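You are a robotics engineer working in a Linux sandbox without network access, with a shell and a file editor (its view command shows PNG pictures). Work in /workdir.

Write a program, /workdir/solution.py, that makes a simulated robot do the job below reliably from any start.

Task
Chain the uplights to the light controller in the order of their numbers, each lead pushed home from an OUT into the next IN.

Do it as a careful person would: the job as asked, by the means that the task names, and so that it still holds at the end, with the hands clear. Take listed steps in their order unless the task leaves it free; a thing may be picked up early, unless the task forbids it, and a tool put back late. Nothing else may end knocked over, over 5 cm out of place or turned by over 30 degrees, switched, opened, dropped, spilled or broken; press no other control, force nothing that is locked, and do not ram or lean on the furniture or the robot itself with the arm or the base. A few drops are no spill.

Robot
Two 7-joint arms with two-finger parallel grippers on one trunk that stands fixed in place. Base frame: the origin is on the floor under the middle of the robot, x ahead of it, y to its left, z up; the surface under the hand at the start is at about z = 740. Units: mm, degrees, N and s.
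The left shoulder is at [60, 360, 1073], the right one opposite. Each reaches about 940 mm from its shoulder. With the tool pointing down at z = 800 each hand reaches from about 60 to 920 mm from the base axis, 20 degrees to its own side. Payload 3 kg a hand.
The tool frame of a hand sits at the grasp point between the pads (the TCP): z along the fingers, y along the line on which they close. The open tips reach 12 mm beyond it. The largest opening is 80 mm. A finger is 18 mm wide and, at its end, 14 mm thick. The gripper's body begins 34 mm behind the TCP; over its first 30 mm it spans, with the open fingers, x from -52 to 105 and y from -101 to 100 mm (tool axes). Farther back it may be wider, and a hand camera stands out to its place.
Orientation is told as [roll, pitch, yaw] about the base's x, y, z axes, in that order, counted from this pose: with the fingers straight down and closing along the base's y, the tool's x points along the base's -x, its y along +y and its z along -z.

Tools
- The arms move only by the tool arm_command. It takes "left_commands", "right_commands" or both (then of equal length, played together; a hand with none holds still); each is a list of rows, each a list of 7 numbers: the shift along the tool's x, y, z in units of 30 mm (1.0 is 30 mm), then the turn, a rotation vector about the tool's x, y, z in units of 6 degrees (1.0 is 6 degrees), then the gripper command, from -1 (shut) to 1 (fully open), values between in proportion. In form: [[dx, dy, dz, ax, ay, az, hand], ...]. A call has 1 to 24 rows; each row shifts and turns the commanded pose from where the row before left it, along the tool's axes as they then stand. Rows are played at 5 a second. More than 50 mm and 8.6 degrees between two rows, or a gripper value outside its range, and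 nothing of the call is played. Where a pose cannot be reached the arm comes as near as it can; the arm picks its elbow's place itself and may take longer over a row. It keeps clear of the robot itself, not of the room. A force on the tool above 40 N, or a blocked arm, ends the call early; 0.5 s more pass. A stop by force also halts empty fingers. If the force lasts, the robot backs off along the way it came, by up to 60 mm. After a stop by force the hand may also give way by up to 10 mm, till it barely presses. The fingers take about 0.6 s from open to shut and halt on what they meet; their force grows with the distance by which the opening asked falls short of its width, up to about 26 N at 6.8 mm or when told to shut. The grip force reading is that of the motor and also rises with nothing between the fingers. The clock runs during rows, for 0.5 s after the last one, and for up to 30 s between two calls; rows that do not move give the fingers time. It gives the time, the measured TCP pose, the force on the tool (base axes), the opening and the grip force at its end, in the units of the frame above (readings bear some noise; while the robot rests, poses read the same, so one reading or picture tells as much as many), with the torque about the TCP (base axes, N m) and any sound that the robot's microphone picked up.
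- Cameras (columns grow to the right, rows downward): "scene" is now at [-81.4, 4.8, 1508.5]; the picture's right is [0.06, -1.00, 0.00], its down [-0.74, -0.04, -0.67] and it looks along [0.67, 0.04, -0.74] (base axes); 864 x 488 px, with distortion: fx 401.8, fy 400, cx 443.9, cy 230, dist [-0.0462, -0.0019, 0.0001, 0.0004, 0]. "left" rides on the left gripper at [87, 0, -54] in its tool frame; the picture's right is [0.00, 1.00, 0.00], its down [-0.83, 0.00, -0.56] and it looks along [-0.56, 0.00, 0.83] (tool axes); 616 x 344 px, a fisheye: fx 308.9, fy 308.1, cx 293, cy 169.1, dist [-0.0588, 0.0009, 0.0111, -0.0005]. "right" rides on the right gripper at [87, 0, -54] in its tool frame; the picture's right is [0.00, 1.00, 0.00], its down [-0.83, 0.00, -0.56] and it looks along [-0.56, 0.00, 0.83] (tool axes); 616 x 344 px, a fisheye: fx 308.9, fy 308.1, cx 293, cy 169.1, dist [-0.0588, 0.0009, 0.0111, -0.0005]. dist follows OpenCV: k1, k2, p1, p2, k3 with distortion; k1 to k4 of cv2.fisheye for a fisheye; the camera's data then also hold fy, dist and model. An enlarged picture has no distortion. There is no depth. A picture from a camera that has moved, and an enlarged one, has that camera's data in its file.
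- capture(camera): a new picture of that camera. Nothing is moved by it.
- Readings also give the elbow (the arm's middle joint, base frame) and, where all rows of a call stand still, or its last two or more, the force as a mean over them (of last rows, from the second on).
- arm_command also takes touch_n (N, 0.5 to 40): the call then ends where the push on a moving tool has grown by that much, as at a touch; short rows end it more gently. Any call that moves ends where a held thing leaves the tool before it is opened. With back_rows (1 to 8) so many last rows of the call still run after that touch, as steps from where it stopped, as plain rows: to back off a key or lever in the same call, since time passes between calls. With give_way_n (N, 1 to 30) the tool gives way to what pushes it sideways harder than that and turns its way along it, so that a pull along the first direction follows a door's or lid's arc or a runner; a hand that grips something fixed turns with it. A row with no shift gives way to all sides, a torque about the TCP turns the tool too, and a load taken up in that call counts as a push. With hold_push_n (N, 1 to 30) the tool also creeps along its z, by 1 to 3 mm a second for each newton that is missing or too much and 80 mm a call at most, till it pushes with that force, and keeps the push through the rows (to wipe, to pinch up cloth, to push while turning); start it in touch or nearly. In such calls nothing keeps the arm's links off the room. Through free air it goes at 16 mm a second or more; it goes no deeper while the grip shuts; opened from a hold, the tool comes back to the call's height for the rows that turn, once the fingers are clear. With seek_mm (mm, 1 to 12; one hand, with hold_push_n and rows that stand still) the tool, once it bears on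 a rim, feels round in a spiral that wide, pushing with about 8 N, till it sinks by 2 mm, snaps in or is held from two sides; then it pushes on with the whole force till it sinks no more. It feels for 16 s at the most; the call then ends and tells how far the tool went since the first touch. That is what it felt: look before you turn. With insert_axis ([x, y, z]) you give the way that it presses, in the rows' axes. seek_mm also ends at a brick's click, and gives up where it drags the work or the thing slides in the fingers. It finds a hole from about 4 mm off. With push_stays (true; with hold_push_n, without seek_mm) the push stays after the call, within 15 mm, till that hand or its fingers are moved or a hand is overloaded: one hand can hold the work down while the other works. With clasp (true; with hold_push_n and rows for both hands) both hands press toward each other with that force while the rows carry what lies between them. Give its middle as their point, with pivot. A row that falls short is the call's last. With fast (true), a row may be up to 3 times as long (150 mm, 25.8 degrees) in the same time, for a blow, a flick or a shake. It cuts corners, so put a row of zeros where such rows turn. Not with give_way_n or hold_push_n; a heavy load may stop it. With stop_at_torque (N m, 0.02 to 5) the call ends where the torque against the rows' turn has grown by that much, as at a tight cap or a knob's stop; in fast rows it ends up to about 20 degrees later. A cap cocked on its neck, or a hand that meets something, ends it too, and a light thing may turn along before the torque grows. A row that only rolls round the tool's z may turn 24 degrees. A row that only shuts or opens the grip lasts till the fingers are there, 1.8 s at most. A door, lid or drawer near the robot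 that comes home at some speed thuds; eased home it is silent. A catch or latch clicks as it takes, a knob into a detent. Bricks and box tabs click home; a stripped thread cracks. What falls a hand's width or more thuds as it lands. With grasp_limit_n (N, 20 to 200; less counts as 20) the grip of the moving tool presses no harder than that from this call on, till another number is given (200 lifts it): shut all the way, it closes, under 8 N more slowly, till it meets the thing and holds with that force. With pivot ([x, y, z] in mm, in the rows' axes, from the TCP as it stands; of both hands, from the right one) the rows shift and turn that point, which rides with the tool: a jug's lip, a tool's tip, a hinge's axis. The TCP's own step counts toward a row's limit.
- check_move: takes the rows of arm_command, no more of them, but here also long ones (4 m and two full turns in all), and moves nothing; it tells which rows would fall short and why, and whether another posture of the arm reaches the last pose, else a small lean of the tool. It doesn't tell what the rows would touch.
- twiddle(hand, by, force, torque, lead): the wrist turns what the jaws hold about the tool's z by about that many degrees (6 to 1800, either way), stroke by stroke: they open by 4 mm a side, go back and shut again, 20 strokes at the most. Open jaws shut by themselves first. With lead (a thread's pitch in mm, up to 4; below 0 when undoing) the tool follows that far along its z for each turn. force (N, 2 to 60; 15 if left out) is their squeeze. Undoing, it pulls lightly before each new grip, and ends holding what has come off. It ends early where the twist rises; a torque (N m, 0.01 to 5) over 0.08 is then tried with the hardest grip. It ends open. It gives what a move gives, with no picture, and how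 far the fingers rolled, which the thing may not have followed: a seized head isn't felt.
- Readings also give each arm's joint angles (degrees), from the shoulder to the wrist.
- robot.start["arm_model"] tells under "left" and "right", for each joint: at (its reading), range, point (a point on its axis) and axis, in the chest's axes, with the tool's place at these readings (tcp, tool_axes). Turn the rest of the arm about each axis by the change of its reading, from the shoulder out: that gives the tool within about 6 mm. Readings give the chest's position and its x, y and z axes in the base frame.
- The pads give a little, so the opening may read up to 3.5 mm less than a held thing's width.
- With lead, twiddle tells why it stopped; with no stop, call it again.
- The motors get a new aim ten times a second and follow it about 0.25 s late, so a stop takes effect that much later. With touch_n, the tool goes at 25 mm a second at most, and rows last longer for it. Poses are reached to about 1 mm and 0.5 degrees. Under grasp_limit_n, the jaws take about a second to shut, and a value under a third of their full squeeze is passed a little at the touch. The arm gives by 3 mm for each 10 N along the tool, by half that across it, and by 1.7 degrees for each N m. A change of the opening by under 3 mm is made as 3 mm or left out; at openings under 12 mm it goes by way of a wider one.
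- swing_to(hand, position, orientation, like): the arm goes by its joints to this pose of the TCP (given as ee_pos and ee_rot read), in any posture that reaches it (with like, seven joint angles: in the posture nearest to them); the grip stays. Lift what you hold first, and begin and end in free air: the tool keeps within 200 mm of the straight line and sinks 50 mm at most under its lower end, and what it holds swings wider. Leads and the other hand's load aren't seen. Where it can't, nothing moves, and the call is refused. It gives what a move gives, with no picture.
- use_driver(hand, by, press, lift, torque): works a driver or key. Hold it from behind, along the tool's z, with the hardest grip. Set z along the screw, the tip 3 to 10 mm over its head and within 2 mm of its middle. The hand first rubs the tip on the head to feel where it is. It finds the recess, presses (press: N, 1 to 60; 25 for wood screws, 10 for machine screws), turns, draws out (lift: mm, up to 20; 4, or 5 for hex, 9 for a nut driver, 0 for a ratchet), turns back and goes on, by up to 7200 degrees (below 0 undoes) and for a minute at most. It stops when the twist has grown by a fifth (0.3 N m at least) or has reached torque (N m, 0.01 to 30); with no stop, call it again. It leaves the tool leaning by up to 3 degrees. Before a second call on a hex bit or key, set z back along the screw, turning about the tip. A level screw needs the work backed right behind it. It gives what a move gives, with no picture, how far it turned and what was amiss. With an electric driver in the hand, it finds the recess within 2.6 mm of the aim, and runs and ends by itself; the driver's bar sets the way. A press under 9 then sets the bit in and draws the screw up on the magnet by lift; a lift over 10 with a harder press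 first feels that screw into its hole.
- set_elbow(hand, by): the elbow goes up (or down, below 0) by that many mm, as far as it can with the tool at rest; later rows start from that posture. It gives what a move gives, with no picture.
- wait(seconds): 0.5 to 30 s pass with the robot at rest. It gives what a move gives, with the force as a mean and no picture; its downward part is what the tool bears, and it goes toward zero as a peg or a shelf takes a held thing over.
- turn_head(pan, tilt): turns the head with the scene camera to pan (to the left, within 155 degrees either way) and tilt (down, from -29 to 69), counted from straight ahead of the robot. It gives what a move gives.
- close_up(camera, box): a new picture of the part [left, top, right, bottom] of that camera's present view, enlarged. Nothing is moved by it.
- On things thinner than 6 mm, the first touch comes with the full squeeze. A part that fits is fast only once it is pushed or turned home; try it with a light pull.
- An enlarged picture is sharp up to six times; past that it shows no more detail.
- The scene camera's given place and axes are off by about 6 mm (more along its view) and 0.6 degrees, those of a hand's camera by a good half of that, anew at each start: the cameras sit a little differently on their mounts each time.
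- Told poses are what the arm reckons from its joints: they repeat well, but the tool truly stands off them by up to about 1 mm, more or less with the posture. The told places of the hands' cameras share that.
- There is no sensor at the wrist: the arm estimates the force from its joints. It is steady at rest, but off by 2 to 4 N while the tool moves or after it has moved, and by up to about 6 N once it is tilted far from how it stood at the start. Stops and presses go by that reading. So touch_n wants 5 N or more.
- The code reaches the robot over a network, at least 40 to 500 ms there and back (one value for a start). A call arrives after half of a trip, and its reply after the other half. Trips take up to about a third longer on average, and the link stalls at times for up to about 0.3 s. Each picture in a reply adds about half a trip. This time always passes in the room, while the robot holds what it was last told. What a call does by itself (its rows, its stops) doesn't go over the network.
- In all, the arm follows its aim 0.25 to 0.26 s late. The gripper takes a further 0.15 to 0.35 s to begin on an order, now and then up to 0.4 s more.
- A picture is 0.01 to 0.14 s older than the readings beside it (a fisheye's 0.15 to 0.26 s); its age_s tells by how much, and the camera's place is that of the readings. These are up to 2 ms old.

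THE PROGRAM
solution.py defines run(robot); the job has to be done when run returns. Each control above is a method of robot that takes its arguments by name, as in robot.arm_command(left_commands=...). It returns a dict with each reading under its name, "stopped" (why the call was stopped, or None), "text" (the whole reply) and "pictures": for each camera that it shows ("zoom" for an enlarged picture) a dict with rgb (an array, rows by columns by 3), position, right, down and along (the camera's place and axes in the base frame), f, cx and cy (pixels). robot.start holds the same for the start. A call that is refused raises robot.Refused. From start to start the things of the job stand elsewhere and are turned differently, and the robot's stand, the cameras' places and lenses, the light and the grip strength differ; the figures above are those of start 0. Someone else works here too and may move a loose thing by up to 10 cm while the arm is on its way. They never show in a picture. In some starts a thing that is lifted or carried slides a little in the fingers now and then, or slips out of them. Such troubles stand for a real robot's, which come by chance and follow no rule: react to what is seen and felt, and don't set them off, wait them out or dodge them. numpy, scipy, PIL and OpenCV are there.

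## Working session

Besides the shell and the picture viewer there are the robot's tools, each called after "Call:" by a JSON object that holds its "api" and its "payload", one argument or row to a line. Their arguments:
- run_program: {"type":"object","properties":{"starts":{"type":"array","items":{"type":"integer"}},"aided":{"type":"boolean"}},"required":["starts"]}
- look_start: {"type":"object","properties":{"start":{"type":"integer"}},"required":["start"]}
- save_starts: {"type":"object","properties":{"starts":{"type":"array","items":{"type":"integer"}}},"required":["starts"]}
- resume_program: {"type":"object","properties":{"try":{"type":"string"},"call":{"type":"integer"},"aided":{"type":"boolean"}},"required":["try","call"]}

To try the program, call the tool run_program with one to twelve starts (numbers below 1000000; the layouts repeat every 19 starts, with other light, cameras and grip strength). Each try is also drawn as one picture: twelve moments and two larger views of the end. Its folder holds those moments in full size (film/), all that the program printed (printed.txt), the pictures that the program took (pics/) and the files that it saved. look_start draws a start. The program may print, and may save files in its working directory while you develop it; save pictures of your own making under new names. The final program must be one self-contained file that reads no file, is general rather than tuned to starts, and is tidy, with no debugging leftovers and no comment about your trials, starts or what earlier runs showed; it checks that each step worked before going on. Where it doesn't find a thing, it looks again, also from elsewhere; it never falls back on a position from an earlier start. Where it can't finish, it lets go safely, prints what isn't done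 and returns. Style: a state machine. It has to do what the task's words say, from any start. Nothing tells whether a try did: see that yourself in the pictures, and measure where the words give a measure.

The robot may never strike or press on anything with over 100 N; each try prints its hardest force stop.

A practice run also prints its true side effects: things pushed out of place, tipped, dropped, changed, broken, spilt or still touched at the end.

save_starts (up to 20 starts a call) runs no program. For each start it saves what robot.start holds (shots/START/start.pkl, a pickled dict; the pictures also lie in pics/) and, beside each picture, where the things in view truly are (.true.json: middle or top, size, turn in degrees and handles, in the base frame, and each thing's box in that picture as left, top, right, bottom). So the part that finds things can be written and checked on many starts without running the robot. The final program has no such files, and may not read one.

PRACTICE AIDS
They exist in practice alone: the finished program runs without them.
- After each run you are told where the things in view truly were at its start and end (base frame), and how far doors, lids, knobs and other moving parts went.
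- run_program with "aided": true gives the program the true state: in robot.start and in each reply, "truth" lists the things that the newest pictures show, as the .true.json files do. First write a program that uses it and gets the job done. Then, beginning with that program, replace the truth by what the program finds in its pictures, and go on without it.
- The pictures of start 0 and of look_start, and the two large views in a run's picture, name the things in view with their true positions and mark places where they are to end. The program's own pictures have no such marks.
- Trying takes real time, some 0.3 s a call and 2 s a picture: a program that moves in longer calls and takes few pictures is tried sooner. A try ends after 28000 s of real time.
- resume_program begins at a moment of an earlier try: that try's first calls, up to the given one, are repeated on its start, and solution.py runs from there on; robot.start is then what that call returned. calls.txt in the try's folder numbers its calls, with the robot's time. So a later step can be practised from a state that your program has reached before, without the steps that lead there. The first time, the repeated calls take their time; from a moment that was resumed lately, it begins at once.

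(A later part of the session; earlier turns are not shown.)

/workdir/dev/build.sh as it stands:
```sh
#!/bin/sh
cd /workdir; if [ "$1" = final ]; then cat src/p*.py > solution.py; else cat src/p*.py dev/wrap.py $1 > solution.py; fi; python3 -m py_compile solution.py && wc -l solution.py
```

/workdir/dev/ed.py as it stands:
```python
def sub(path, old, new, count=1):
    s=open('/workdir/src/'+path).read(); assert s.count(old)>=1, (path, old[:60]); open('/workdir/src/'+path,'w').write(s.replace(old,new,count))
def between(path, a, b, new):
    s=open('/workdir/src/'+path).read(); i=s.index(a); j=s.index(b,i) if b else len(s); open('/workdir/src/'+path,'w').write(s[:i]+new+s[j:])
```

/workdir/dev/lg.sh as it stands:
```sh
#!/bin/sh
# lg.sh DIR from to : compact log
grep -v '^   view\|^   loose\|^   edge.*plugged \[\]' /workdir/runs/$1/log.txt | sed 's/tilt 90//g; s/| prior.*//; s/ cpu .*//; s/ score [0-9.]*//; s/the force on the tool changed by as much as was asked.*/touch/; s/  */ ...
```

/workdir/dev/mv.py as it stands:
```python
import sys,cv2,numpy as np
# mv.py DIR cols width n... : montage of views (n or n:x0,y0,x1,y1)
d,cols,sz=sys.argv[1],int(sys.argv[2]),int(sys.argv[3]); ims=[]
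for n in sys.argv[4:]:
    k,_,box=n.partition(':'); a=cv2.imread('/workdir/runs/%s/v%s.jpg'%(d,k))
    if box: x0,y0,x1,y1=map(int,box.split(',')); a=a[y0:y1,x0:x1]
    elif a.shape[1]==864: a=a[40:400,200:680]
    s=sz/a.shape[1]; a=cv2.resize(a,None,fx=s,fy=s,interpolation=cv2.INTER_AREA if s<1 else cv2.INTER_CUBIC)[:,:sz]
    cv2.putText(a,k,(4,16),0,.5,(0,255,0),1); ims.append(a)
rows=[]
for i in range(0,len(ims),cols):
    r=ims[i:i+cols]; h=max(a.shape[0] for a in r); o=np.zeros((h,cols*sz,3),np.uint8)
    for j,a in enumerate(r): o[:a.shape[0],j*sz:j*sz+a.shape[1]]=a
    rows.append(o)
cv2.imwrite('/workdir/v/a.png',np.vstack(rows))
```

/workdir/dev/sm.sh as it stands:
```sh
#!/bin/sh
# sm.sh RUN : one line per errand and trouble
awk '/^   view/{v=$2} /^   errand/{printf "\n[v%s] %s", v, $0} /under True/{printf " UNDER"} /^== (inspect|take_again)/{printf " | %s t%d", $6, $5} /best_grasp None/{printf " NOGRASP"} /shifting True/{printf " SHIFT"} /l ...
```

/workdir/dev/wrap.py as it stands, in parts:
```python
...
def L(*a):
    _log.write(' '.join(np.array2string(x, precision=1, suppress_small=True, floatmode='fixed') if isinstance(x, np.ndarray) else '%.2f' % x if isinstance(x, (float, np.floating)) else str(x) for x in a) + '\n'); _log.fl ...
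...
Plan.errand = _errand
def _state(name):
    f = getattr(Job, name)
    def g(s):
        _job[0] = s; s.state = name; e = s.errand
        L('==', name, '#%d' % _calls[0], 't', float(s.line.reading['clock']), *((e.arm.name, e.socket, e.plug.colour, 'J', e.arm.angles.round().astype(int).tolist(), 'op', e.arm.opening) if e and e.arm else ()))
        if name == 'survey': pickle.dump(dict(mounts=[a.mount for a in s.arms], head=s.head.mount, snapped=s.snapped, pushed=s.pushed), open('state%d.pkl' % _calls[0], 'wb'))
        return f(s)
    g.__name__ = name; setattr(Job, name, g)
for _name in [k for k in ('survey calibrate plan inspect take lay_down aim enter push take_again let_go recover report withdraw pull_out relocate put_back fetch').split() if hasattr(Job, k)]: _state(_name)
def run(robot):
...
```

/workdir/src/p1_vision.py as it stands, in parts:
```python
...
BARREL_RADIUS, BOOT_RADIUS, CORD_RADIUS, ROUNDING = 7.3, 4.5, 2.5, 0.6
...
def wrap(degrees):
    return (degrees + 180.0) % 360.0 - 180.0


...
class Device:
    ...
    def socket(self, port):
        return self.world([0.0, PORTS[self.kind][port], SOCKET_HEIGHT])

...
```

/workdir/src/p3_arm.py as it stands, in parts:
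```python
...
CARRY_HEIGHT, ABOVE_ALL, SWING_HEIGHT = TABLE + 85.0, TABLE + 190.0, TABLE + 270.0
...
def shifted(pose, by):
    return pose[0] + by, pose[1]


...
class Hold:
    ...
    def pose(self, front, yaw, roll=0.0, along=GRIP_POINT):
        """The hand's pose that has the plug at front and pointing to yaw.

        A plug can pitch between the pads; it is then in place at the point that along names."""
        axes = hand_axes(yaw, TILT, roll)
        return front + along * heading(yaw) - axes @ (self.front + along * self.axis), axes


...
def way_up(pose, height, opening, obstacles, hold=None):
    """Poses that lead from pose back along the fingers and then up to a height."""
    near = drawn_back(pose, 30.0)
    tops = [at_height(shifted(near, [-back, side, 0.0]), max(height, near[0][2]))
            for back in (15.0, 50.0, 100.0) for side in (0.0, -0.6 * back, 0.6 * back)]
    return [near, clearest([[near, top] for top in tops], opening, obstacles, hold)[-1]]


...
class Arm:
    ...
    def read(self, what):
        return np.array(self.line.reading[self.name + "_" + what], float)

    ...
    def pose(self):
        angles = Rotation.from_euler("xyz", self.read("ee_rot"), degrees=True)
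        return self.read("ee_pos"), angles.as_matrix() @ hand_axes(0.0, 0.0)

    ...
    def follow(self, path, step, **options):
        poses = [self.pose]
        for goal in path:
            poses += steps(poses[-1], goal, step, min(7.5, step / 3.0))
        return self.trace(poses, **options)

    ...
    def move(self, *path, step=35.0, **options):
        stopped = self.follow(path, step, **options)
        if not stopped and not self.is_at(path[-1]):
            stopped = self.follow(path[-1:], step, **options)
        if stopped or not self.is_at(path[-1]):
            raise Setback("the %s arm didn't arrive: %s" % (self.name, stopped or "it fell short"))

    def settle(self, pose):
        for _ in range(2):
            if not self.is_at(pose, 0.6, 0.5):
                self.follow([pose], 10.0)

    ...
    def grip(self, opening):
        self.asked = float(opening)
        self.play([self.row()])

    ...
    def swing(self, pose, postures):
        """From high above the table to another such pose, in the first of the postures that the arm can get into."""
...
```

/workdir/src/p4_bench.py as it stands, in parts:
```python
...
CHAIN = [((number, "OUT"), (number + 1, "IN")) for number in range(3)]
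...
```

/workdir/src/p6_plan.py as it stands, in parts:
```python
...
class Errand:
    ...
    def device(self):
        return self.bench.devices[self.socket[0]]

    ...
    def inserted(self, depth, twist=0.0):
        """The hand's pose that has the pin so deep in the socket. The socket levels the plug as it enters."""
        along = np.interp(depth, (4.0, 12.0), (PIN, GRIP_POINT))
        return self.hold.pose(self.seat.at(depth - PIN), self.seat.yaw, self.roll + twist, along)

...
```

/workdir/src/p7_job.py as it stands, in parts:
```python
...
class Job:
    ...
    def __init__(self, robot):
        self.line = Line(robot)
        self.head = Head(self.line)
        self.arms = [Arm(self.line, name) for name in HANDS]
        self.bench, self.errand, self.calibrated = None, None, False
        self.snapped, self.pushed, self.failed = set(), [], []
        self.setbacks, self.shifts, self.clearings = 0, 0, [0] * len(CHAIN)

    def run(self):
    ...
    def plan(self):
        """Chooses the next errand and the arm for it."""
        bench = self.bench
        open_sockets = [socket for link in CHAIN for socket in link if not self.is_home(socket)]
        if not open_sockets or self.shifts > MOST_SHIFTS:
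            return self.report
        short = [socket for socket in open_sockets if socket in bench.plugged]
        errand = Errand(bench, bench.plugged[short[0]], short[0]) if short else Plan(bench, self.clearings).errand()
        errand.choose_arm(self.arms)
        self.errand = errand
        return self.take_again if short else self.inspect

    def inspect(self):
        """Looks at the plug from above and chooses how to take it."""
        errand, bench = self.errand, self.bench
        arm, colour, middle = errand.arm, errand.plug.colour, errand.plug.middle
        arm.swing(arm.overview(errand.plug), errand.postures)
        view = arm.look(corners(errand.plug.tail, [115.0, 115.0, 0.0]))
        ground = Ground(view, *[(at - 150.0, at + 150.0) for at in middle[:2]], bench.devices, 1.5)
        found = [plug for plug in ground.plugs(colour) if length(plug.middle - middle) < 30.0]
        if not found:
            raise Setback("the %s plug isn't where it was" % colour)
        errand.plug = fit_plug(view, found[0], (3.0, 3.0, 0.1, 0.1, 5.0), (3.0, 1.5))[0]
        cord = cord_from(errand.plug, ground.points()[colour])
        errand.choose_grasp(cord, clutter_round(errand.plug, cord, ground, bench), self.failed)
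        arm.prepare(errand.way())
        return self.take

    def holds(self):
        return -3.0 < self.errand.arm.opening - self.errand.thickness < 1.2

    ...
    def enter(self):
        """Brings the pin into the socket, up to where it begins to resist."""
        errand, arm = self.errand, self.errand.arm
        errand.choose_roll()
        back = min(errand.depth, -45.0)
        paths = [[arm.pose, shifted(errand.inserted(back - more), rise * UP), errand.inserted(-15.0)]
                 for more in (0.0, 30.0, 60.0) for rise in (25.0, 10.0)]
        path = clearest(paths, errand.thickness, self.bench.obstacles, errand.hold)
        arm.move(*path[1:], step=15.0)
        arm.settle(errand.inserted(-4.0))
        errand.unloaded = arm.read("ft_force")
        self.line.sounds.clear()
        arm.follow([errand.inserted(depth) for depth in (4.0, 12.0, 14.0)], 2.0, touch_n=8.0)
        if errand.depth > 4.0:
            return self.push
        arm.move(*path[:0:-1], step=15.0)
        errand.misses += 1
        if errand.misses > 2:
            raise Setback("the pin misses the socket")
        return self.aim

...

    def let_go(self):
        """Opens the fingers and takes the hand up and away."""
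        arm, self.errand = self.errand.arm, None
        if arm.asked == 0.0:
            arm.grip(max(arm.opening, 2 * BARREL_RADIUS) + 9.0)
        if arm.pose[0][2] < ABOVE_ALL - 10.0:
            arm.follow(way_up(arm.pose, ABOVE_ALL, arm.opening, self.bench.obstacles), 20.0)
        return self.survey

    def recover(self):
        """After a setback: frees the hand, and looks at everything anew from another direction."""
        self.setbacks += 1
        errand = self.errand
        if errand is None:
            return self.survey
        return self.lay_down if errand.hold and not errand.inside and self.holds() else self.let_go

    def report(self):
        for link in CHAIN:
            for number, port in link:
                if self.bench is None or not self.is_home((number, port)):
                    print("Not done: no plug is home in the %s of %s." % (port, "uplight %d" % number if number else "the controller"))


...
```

```bash
cd /workdir && cat > /tmp/e1.py <<'EOF'
exec(open('dev/ed.py').read())
sub('p7_job.py', '''        self.bench, self.errand, self.calibrated = None, None, False
        self.snapped, self.pushed, self.failed = set(), [], []
        self.setbacks, self.shifts, self.clearings = 0, 0, [0] * len(CHAIN)
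''', '''        self.bench, self.errand, self.nudge, self.calibrated = None, None, None, False
        self.snapped, self.pushed, self.blocked, self.cramped, self.failed = set(), [], [], [], []
        self.setbacks, self.shifts, self.clearings, self.nudged = 0, 0, [0] * len(CHAIN), [0.0] * (len(CHAIN) + 1)
''')
sub('p7_job.py', '''        short = [socket for socket in open_sockets if socket in bench.plugged]
        errand = Errand''', '''        for socket in open_sockets:
            trouble = self.blocked.count(socket)
            if self.cramped.count(socket) < 2 + trouble and room_at(socket, bench.devices) < CRAMPED + 2.0 * trouble:
                self.cramped.append(socket)
                self.nudge = best_nudge(bench, socket, self.arms, self.nudged)
                if self.nudge:
                    return self.make_room
        short = [socket for socket in open_sockets if socket in bench.plugged]
        errand = Errand''')
sub('p7_job.py', '''    def inspect(self):
''', '''    def make_room(self):
        """Pushes an uplight back a little, so that the hand can get at a socket."""
        nudge, arm = self.nudge, self.nudge.arm
        high, *down, touch, end, off = nudge.path
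        arm.swing(high, nudge.postures)
        arm.asked = 0.0
        arm.move(*down[:2])
        arm.move(*down[2:], step=8.0, touch_n=12.0)
        self.nudged[nudge.device.number] += nudge.moved
        arm.follow([touch, end], 4.0, touch_n=30.0)
        arm.follow([shifted(arm.pose, off[0] - end[0])], 10.0)
        self.bench.devices[nudge.device.number] = nudge.device
        return self.let_go

    def inspect(self):
''')
sub('p7_job.py', '''        arm.move(*path[1:], step=15.0)
        arm.settle(errand.inserted(-4.0))
''', '''        self.blocked.append(errand.socket)
        arm.move(*path[1:], step=15.0, **({"touch_n": 12.0} if errand.mark < ROOMY else {}))
        self.blocked.pop()
        arm.settle(errand.inserted(-4.0))
''')
between('p7_job.py', '    def let_go(self):', '    def report(self):', '''    def let_go(self):
        """Opens the fingers and takes the hands up and away."""
        self.errand = None
        for arm in self.arms:
            if arm.asked == 0.0:
                arm.grip(max(arm.opening, 2 * BARREL_RADIUS) + 9.0)
            if arm.pose[0][2] < ABOVE_ALL - 10.0:
                arm.follow(way_up(arm.pose, ABOVE_ALL, arm.opening, self.bench.obstacles), 20.0)
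        return self.survey

    def recover(self):
        """After a setback: frees the hand, and looks at everything anew from another direction."""
        self.setbacks += 1
        errand = self.errand
        return self.lay_down if errand and errand.hold and not errand.inside and self.holds() else self.let_go

''')
EOF
python3 /tmp/e1.py
python3 - <<'EOF'
s=open('/workdir/dev/wrap.py').read()
s=s.replace("'survey calibrate plan inspect","'survey search make_room calibrate plan inspect")
s=s.replace("def _state(name):", """_bn = best_nudge
def best_nudge(bench, socket, arms, nudged):
    _quiet[0] = 1; t = time.process_time()
    try: r = _bn(bench, socket, arms, nudged)
    finally: _quiet[0] = 0
    L('   nudge for', socket, *((r.before.number, r.start, r.shift, 'moved', r.moved, 'to', r.device.origin, r.device.yaw, r.arm.name) if r else (None,)), 'cpu', time.process_time() - t); return r
_ra = room_at
def room_at(*a):
    q = _quiet[0]; _quiet[0] = 1
    try: return _ra(*a)
    finally: _quiet[0] = q
MOST_SETBACKS = 4
def _state(name):""")
open('/workdir/dev/wrap.py','w').write(s)
s=open('/workdir/dev/sm.sh').read()
s=s.replace('/under True/','/^   nudge for/{printf "\\n[v%s] %s", v, $0} /under True/')
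open('/workdir/dev/sm.sh','w').write(s)
EOF
dev/build.sh; cat dev/t9.py | head -30; ls dev
```

```text
1902 solution.py
import pickle,glob,time,sys
for f in sorted(glob.glob('src/p*.py')): exec(open(f).read())
LAY=pickle.load(open('dev/layouts.pkl','rb'))
class R:
    Refused=KeyError
    start=pickle.load(open('shots/0/start.pkl','rb'))
j=Job(R)
for i in range(19):
    T=LAY[i][0]
    if len(T)<4: continue
    b=Bench.__new__(Bench); b.devices=[Device(*T[k]) for k in (0,2,1,3)]; b.plugged={}; b.wall=Wall.__new__(Wall); b.wall.y=b.devices[3].origin[1]-350; j.arms[1].keep_off(b.wall)
    for n,d in enumerate(b.devices): d.number=n
    t=time.time(); M={s:room_at(s,b.devices) for l in CHAIN for s in l}
    print(i,[round(float(m),1) for m in M.values()],'%.1fs'%(time.time()-t))
    s=min(M,key=M.get)
    if M[s]<5:
        t=time.time(); n=best_nudge(b,s,j.arms,[0]*4)
        if n:
            D=[n.device if d is n.before else d for d in b.devices]
            print('    ',s,n.before.number,((n.start-n.before.origin)@turn(UP,n.before.yaw)).round(),n.shift.round(),'moved %.0f turn %.0f'%(n.moved,n.device.yaw-n.before.yaw),n.arm.name,[round(float(room_at(q,D)),1) for q in M],'%.1fs'%(time.time()-t))
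        else: print('    none')
base.py
build.sh
e1.py
e10.py
e2.py
e3.py
e4.py
e5.py
e6.py
e7.py
e8.py
e9.py
e9h.py
ed.py
k1.py
k2.py
k3.py
k4.py
lay.py
layouts.pkl
lg.sh
m1.py
m2.py
m3.py
m4.py
mont.py
mv.py
o1.py
o2.py
o3.py
o4.py
o5.py
o6.py
o7.py
o7m.py
sm.sh
t1.py
t2.py
t3.py
t4.py
t5.py
t6.py
t7.py
t8.py
t9.py
w1.py
w2.py
w3.py
w4.py
wrap.py
x.py
```

Call:
{"api": "run_program", "payload": {
  "starts": [25,34],
  "aided": true
}}

```text
start 25: the program ran to its end; ended at 457 s after 232 calls; force stops 0; side effects: none; picture: runs/022_start25/film.png
truly, at the start (base frame, mm): red lead middle [403.0, 395.0, 737.0]; red plug middle [539.0, 485.0, 747.0], turned -96.0 degrees; red plug middle [516.0, 278.0, 747.0], turned -96.0 degrees; blue lead middle [470.0, 40.0, 744.0]; blue plug middle [590.0, 142.0, 747.0], turned -89.0 degrees; blue plug middle [605.0, -57.0, 747.0], turned -89.0 degrees; yellow lead middle [499.0, -52.0, 743.0]; yellow plug middle [597.0, 80.0, 747.0], turned -77.0 degrees; yellow plug middle [648.0, -124.0, 747.0], turned -78.0 degrees; uplight middle [832.0, -142.0, 819.0], turned -113.0 degrees; uplight middle [774.0, 40.0, 819.0], turned -83.0 degrees; uplight middle [756.0, 198.0, 819.0], turned -91.0 degrees
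truly, at the end (base frame, mm): red lead middle [595.0, 187.0, 773.0]; red plug middle [725.0, 320.0, 790.0], turned -83.0 degrees; red plug middle [701.0, 62.0, 790.0], turned -83.0 degrees; blue lead middle [579.0, 108.0, 764.0]; blue plug middle [686.0, 231.0, 790.0], turned -91.0 degrees; blue plug middle [708.0, 1.0, 790.0], turned -83.0 degrees; yellow lead middle [624.0, 30.0, 763.0]; yellow plug middle [685.0, 169.0, 790.0], turned -91.0 degrees; yellow plug middle [780.0, -107.0, 790.0], turned -100.0 degrees

start 34: the program ran to its end; ended at 516 s after 244 calls; force stops 1, the hardest at 40 N; side effects: none; picture: runs/022_start34/film.png
truly, at the start (base frame, mm): red lead middle [518.0, 258.0, 743.0]; red plug middle [596.0, 403.0, 747.0], turned -68.0 degrees; red plug middle [674.0, 208.0, 747.0], turned -68.0 degrees; blue lead middle [509.0, 17.0, 743.0]; blue plug middle [638.0, 113.0, 747.0], turned -94.0 degrees; blue plug middle [632.0, -103.0, 747.0], turned -98.0 degrees; yellow lead middle [564.0, -188.0, 744.0]; yellow plug middle [630.0, -28.0, 747.0], turned -59.0 degrees; yellow plug middle [720.0, -228.0, 747.0], turned -61.0 degrees; light controller middle [834.0, 270.0, 785.0], turned -95.0 degrees; uplight middle [858.0, 91.0, 819.0], turned -95.0 degrees; uplight middle [814.0, -65.0, 819.0], turned -87.0 degrees
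truly, at the end (base frame, mm): red lead middle [590.0, 251.0, 751.0]; red plug middle [753.0, 232.0, 790.0], turned -95.0 degrees; red plug middle [631.0, 284.0, 757.0], turned -32.0 degrees; blue lead middle [606.0, 62.0, 755.0]; blue plug middle [791.0, 128.0, 790.0], turned -95.0 degrees; blue plug middle [632.0, -105.0, 748.0], turned -125.0 degrees; yellow lead middle [537.0, -232.0, 743.0]; yellow plug middle [587.0, -152.0, 747.0], turned -94.0 degrees; yellow plug middle [719.0, -228.0, 748.0], turned -65.0 degrees
Setback in aim: the red plug sits badly in the fingers
Setback in aim: the red plug sits badly in the fingers
Setback in aim: the red plug sits badly in the fingers
Setback in aim: the red plug sits badly in the fingers
Setback in aim: the red plug sits badly in the fingers
Not done: no plug is home in the IN of uplight 1.
Not done: no plug is home in the OUT of uplight 1.
Not done: no plug is home in the OUT of uplight 2.
Not done: no plug is home in the IN of uplight 3.
```

```bash
cd /workdir; dev/sm.sh 022_start25; dev/sm.sh 022_start34
```

```text
[v12] nudge for (3, 'IN') 3 [ 755.7 -157.1 792.1] [ 30.4 -28.9 0.0] moved 26.61 to [ 793.5 -141.7 740.1] -9.42 right cpu 8.71 UNDER
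[v15] blue [603.0 142.6] 0.00 (2, 'IN') [[72, 263], [112, 2], [111, 2]] | left t87 snap UNDER
[v20] yellow [608.6 84.7] 15.00 (2, 'OUT') [[131, 319], [97], [2, 110]] | left t143 snap UNDER
[v25] red [553.2 486.6] 0.00 (0, 'OUT') [[999, 999], [76], [96]] | left t201 snap UNDER
[v30] red [526.7 224.4] -15.00 (1, 'IN') [[999], [76], [96]] | left t262 SHED snap UNDER
[v35] blue [594.5 -38.7] -45.00 (1, 'OUT') [[], [76], [96]] | right t323 snap
[v39] yellow [ 655.1 -123.4] -30.00 (3, 'IN') [[], [], [96]] | right t392 snap
real 1052.10

[v12] nudge for (2, 'OUT') 1 [749.0 -23.2 792.1] [13.8 5.9 0.0] moved 10.07 to [761.5 -62.3 740.1] -1.65 right cpu 12.09
[v15] yellow [640.5 -23.7] 30.00 (2, 'OUT') aside [[999, 999], [90, 6], [2, 107]] | right t99 SHIFT
[v18] blue [648.7 110.4] -7.50 (2, 'IN') [[75, 283], [86, 6], [47, 106]] | left t136 snap
[v22] red [607.5 404.5] 22.50 (0, 'OUT') [[999, 999], [81], [43, 102]] | left t193 snap
[v26] red [680.4 209.1] 52.50 (1, 'IN') [[999], [85], [48, 104]] | left t259 NOGRASP SHIFT SHED
[v29] red [680.8 302.5] 0.00 (1, 'IN') [[999], [81], [53, 108]] | left t296 SHED
 Setback in aim: the red plug sits badly in the fingers
[v34] red [670.0 301.5] 15.00 (1, 'IN') [[999], [81], [51, 100]] | left t344
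 Setback in aim: the red plug sits badly in the fingers
[v39] red [659.6 301.8] 45.00 (1, 'IN') [[999], [77], [44, 100]] | left t388
 Setback in aim: the red plug sits badly in the fingers
[v44] red [657.4 299.4] 45.00 (1, 'IN') [[999], [81], [54, 106]] | left t432 F40
 Setback in aim: the red plug sits badly in the fingers
[v49] red [650.4 297.3] 52.50 (1, 'IN') [[999], [81], [54, 106]] | left t475
 Setback in aim: the red plug sits badly in the fingers
 Not done: no plug is home in the IN of uplight 1.
 Not done: no plug is home in the OUT of uplight 1.
 Not done: no plug is home in the OUT of uplight 2.
 Not done: no plug is home in the IN of uplight 3.
real 992.80
```

View /workdir/runs/022_start25/film.png

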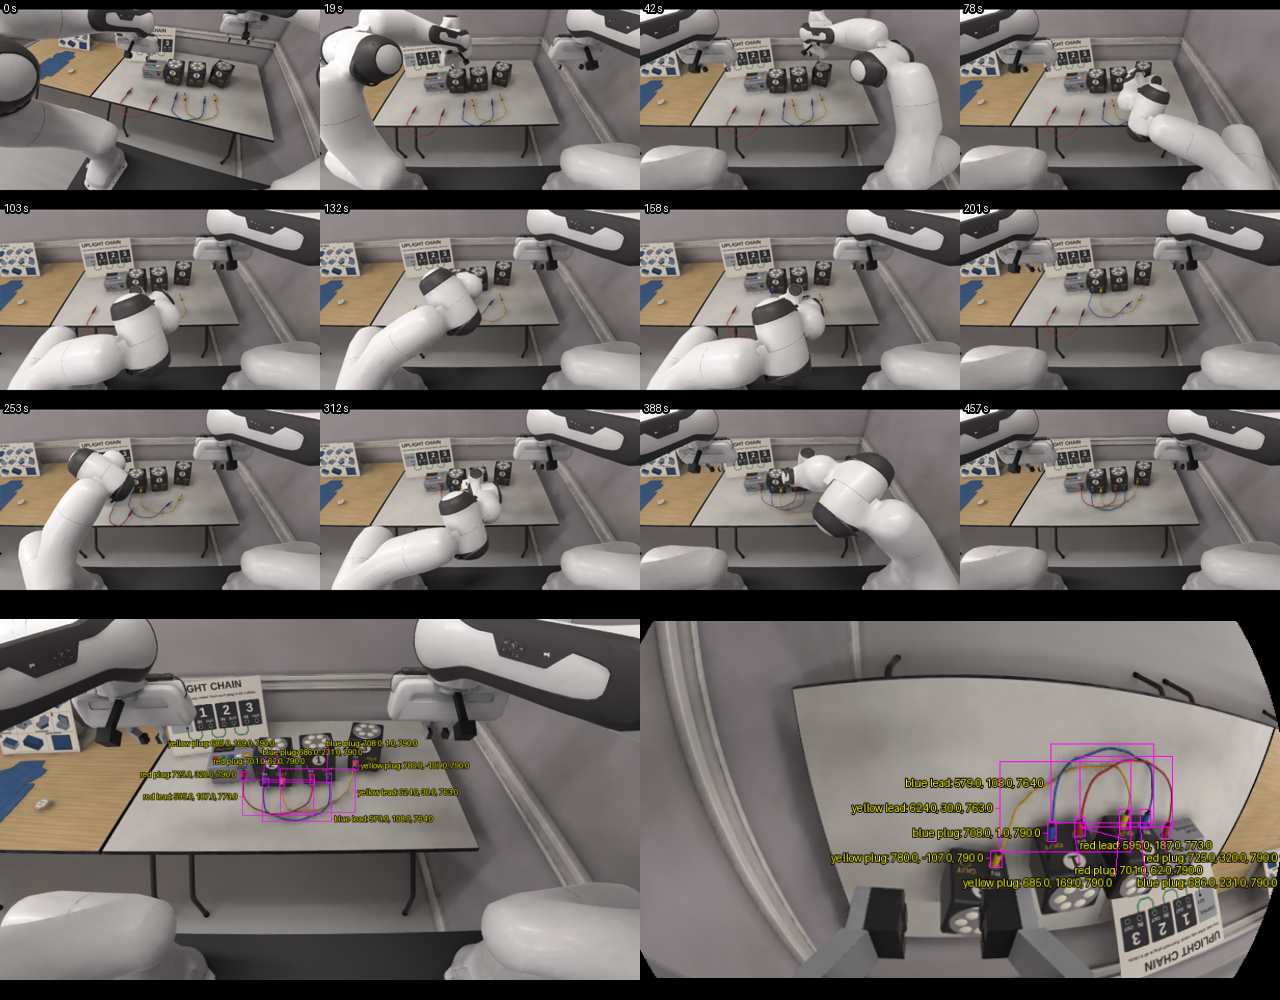

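```bash
cd /workdir && grep -n "errand\|nudge" runs/022_start34/log.txt | cut -c1-60; dev/lg.sh 022_start34 | awk '/errand red \[680.4/{f=1} f' | head -75; python3 dev/mv.py 022_start34 4 400 27 28 29 30 31 32 35 36
```

```text
44:   nudge for (2, 'OUT') 1 [749.0 -23.2 792.1] [13.8  5.9 
62:   errand yellow [640.5 -23.7] 30.00 (2, 'OUT') aside [[9
88:   errand blue [648.7 110.4] -7.50 (2, 'IN')  [[75, 283],
127:   errand red [607.5 404.5] 22.50 (0, 'OUT')  [[999, 999
168:   errand red [680.4 209.1] 52.50 (1, 'IN')  [[999], [85
194:   errand red [680.8 302.5] 0.00 (1, 'IN')  [[999], [81]
225:   errand red [670.0 301.5] 15.00 (1, 'IN')  [[999], [81
255:   errand red [659.6 301.8] 45.00 (1, 'IN')  [[999], [77
285:   errand red [657.4 299.4] 45.00 (1, 'IN')  [[999], [81
316:   errand red [650.4 297.3] 52.50 (1, 'IN')  [[999], [81
 errand red [680.4 209.1] 52.50 (1, 'IN') [[999], [85], [48, 104]]
 roll_and_twist 0.00 12.00 9.60 clear 51.41
 posture L 25.26 2
== inspect #123 t 259.40 left (1, 'IN') red J [1, -43, 2, 139, 1, 85, 2] op 23.40
 swing left [ 658.5 180.6 1010.0] J [72, 44, -74, 99, 51, 80, 38] off [3, 50] dt 10.80
 fit_plug [677.5 210.8 747.3] 52.09 share 1.00 moved [ 0.2 0.0 -0.0] pitch -0.00 dyaw -0.41 err [ 1.3 2. -0.7] yaw 0.1 
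 best_grasp None [(True, 0, 14), (True, 0, 14), (True, 0, 12), (True, 0, 14), (True, 0, 7)]
 best_grasp [664.0 193.4 747.3] 52.09 0.00 14.60 cost 0.00 gap 21.04 clear 8.60
 free_spot [677.5 300.8 747.3] -9.10
 shifting True lifting 4 place [655.8 304.3 753.8]
== take #126 t 271.30 left (1, 'IN') red J [72, 44, -74, 99, 51, 80, 38] op 23.40
== lay_down #132 t 282.50 left (1, 'IN') red J [75, 56, -61, 109, 62, 56, 36] op 13.90
 ! arm_command #134 stopped in row 8 (left hand): touch
== let_go #134 t 288.40 left (1, 'IN') red J [54, 56, -49, 110, 61, 46, -40] op 13.90
== survey #136 t 292.30
 swing left [ 380.0 340.0 1200.0] J [1, -44, 2, 139, 1, 85, 2] off [0] dt 3.20
 devices 0:[762, 274] -4.5 () 1:[757, -60] -2.4 () 2:[795, 96] -5.0 () 3:[829, -232] -24.7 ()
 edge [466.0 16.9 740.1] wall -575.52 plugged [((0, 'OUT'), 'red', 0.79, -0.3), ((2, 'IN'), 'blue', 0.85, 0.5)]
== plan #140 t 296.60
 errand red [680.8 302.5] 0.00 (1, 'IN') [[999], [81], [53, 108]]
 roll_and_twist 0.00 12.00 9.60 clear 51.44
 posture L 22.04 3
== inspect #140 t 296.60 left (1, 'IN') red J [1, -44, 2, 139, 1, 85, 2] op 23.80
 swing left [ 644.8 302.5 1010.0] J [68, 47, -80, 102, 45, 84, -24] off [3, 78, 133] dt 10.20
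 fit_plug [670.1 305.3 747.3] 12.78 share 1.00 moved [-1.5 -1.0 0.0] pitch 0.01 dyaw -2.22 err [ 2.8 2.2 -10.7] yaw -0.2 tilt 97 
 best_grasp [643.9 299.4 747.3] 12.78 28.00 14.60 cost 0.00 gap 2.83 clear 13.80
 shifting False lifting 4 place [639.4 298.3 756.5]
== take #143 t 307.90 left (1, 'IN') red J [68, 47, -80, 102, 45, 84, -23] op 23.80
== aim #149 t 320.00 left (1, 'IN') red J [90, 53, -63, 138, 107, 22, -46] op 13.90
 locate_device uplight [758.1 -59.9 740.6] -2.74 share 0.87 moved [ 1.3 -0.2 0.5] -0.34 err [1.5 0.1] yaw 0.3
 fit_plug [675.1 -10.9 853.2] -2.13 share 0.08 moved [0.4 0.2 0.5] pitch 0.36 dyaw 0.02 err [ 3.1 -0.5 -8.9] yaw -0.1 tilt 97 
PRINT Setback in aim: the red plug sits badly in the fingers
== recover #152 t 325.10 left (1, 'IN') red J [92, 64, -63, 106, 72, 31, -6] op 13.90
== lay_down #152 t 325.10 left (1, 'IN') red J [92, 64, -63, 106, 72, 31, -6] op 13.90
 ! arm_command #154 stopped in row 8 (left hand): touch
== let_go #154 t 333.10 left (1, 'IN') red J [71, 65, -54, 119, 110, 24, -47] op 13.90
== survey #156 t 337.30
 swing left [ 380.0 340.0 1200.0] J [1, -44, 2, 139, 1, 85, 2] off [0] dt 4.20
 devices 0:[763, 276] -4.5 () 1:[757, -59] -2.4 () 2:[796, 98] -5.1 () 3:[829, -231] -24.8 ()
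 edge [462.1 26.7 740.1] wall -574.67 plugged [((0, 'OUT'), 'red', 0.77, 0.0), ((2, 'IN'), 'blue', 0.84, 0.8)]
== plan #162 t 344.00
 errand red [670.0 301.5] 15.00 (1, 'IN') [[999], [81], [51, 100]]
 roll_and_twist 0.00 12.00 9.60 clear 51.82
 posture L 21.71 3
== inspect #162 t 344.00 left (1, 'IN') red J [1, -44, 2, 139, 1, 85, 2] op 23.80
 swing left [ 635.3 292.1 1010.0] J [70, 46, -81, 104, 46, 84, -9] off [3, 133, 62] dt 9.90
 fit_plug [659.4 302.5 747.3] 24.70 share 1.00 moved [-0.7 0.8 0.0] pitch 0.00 dyaw 2.20 err [ 3.3 2.4 -10.7] yaw -0.3 tilt 97 
 best_grasp [635.0 291.2 747.3] 24.70 28.00 14.60 cost 0.00 gap 1.51 clear 13.80
 shifting False lifting 2 place [630.8 289.3 756.5]
== take #165 t 355.00 left (1, 'IN') red J [70, 46, -81, 104, 46, 84, -9] op 23.80
== aim #171 t 365.60 left (1, 'IN') red J [85, 60, -63, 130, 93, 24, -20] op 13.90
 locate_device uplight [758.1 -60.0 740.4] -2.76 share 0.86 moved [ 1.5 -1.4 0.3] -0.33 err [ 1.5 -0. ] yaw 0.2
 fit_plug [673.2 -10.0 852.9] -2.30 share 0.06 moved [-1.9 -0.5 0.3] pitch -1.18 dyaw -0.00 err [ 0.4 -0.7 -8.9] yaw -0.3 tilt 97 
PRINT Setback in aim: the red plug sits badly in the fingers
== recover #174 t 370.40 left (1, 'IN') red J [92, 64, -63, 106, 73, 32, -7] op 13.90
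== lay_down #174 t 370.40 left (1, 'IN') red J [92, 64, -63, 106, 73, 32, -7] op 13.90
== let_go #176 t 377.80 left (1, 'IN') red J [76, 69, -56, 120, 100, 24, -23] op 13.90
== survey #178 t 381.90
 swing left [ 380.0 340.0 1200.0] J [1, -43, 2, 138, 2, 85, 2] off [0] dt 4.10
 devices 0:[759, 272] -4.5 () 1:[754, -60] -2.2 () 2:[792, 95] -4.9 () 3:[827, -232] -24.5 ()
 edge [463.1 16.2 740.0] wall -575.56 plugged [((0, 'OUT'), 'red', 0.78, -0.6), ((2, 'IN'), 'blue', 0.84, 0.2)]
== plan #184 t 388.70
 errand red [659.6 301.8] 45.00 (1, 'IN') [[999], [77], [44, 100]]
 roll_and_twist 0.00 12.00 9.60 clear 50.97
 posture L 22.89 2
== inspect #184 t 388.70 left (1, 'IN') red J [1, -43, 2, 138, 1, 85, 2] op 23.80
 swing left [ 634.1 276.3 1010.0] J [70, 34, -74, 108, 41, 75, 26] off [2, 52] dt 9.00
 fit_plug [652.7 302.1 747.3] 36.33 share 1.00 moved [ 0.8 -0.1 -0.0] pitch 0.00 dyaw -1.17 err [ 3.2 2.6 -10.7] yaw 1.3 tilt 97 
 best_grasp [631.0 286.2 747.3] 46.33 28.00 14.60 cost 1.00 gap 3.65 clear 13.80
 shifting False lifting 2 place [627.3 283.5 756.5]
== take #187 t 398.80 left (1, 'IN') red J [70, 34, -74, 108, 40, 75, 26] op 23.80
== aim #193 t 409.20 left (1, 'IN') red J [82, 54, -59, 131, 56, 19, 30] op 13.90
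 locate_device uplight [757.8 -60.3 739.8] -2.61 share 0.88 moved [ 3.5 -0.1 -0.2] -0.38 err [ 1.2 -0.2] yaw 0.4
 fit_plug [672.6 -11.9 852.4] -2.00 share 0.06 moved [ 0.9 -0.3 0.7] pitch 0.22 dyaw -0.01 err [ 3.6 -0.6 -9.6] yaw 1.0 tilt 98 
PRINT Setback in aim: the red plug sits badly in the fingers
```

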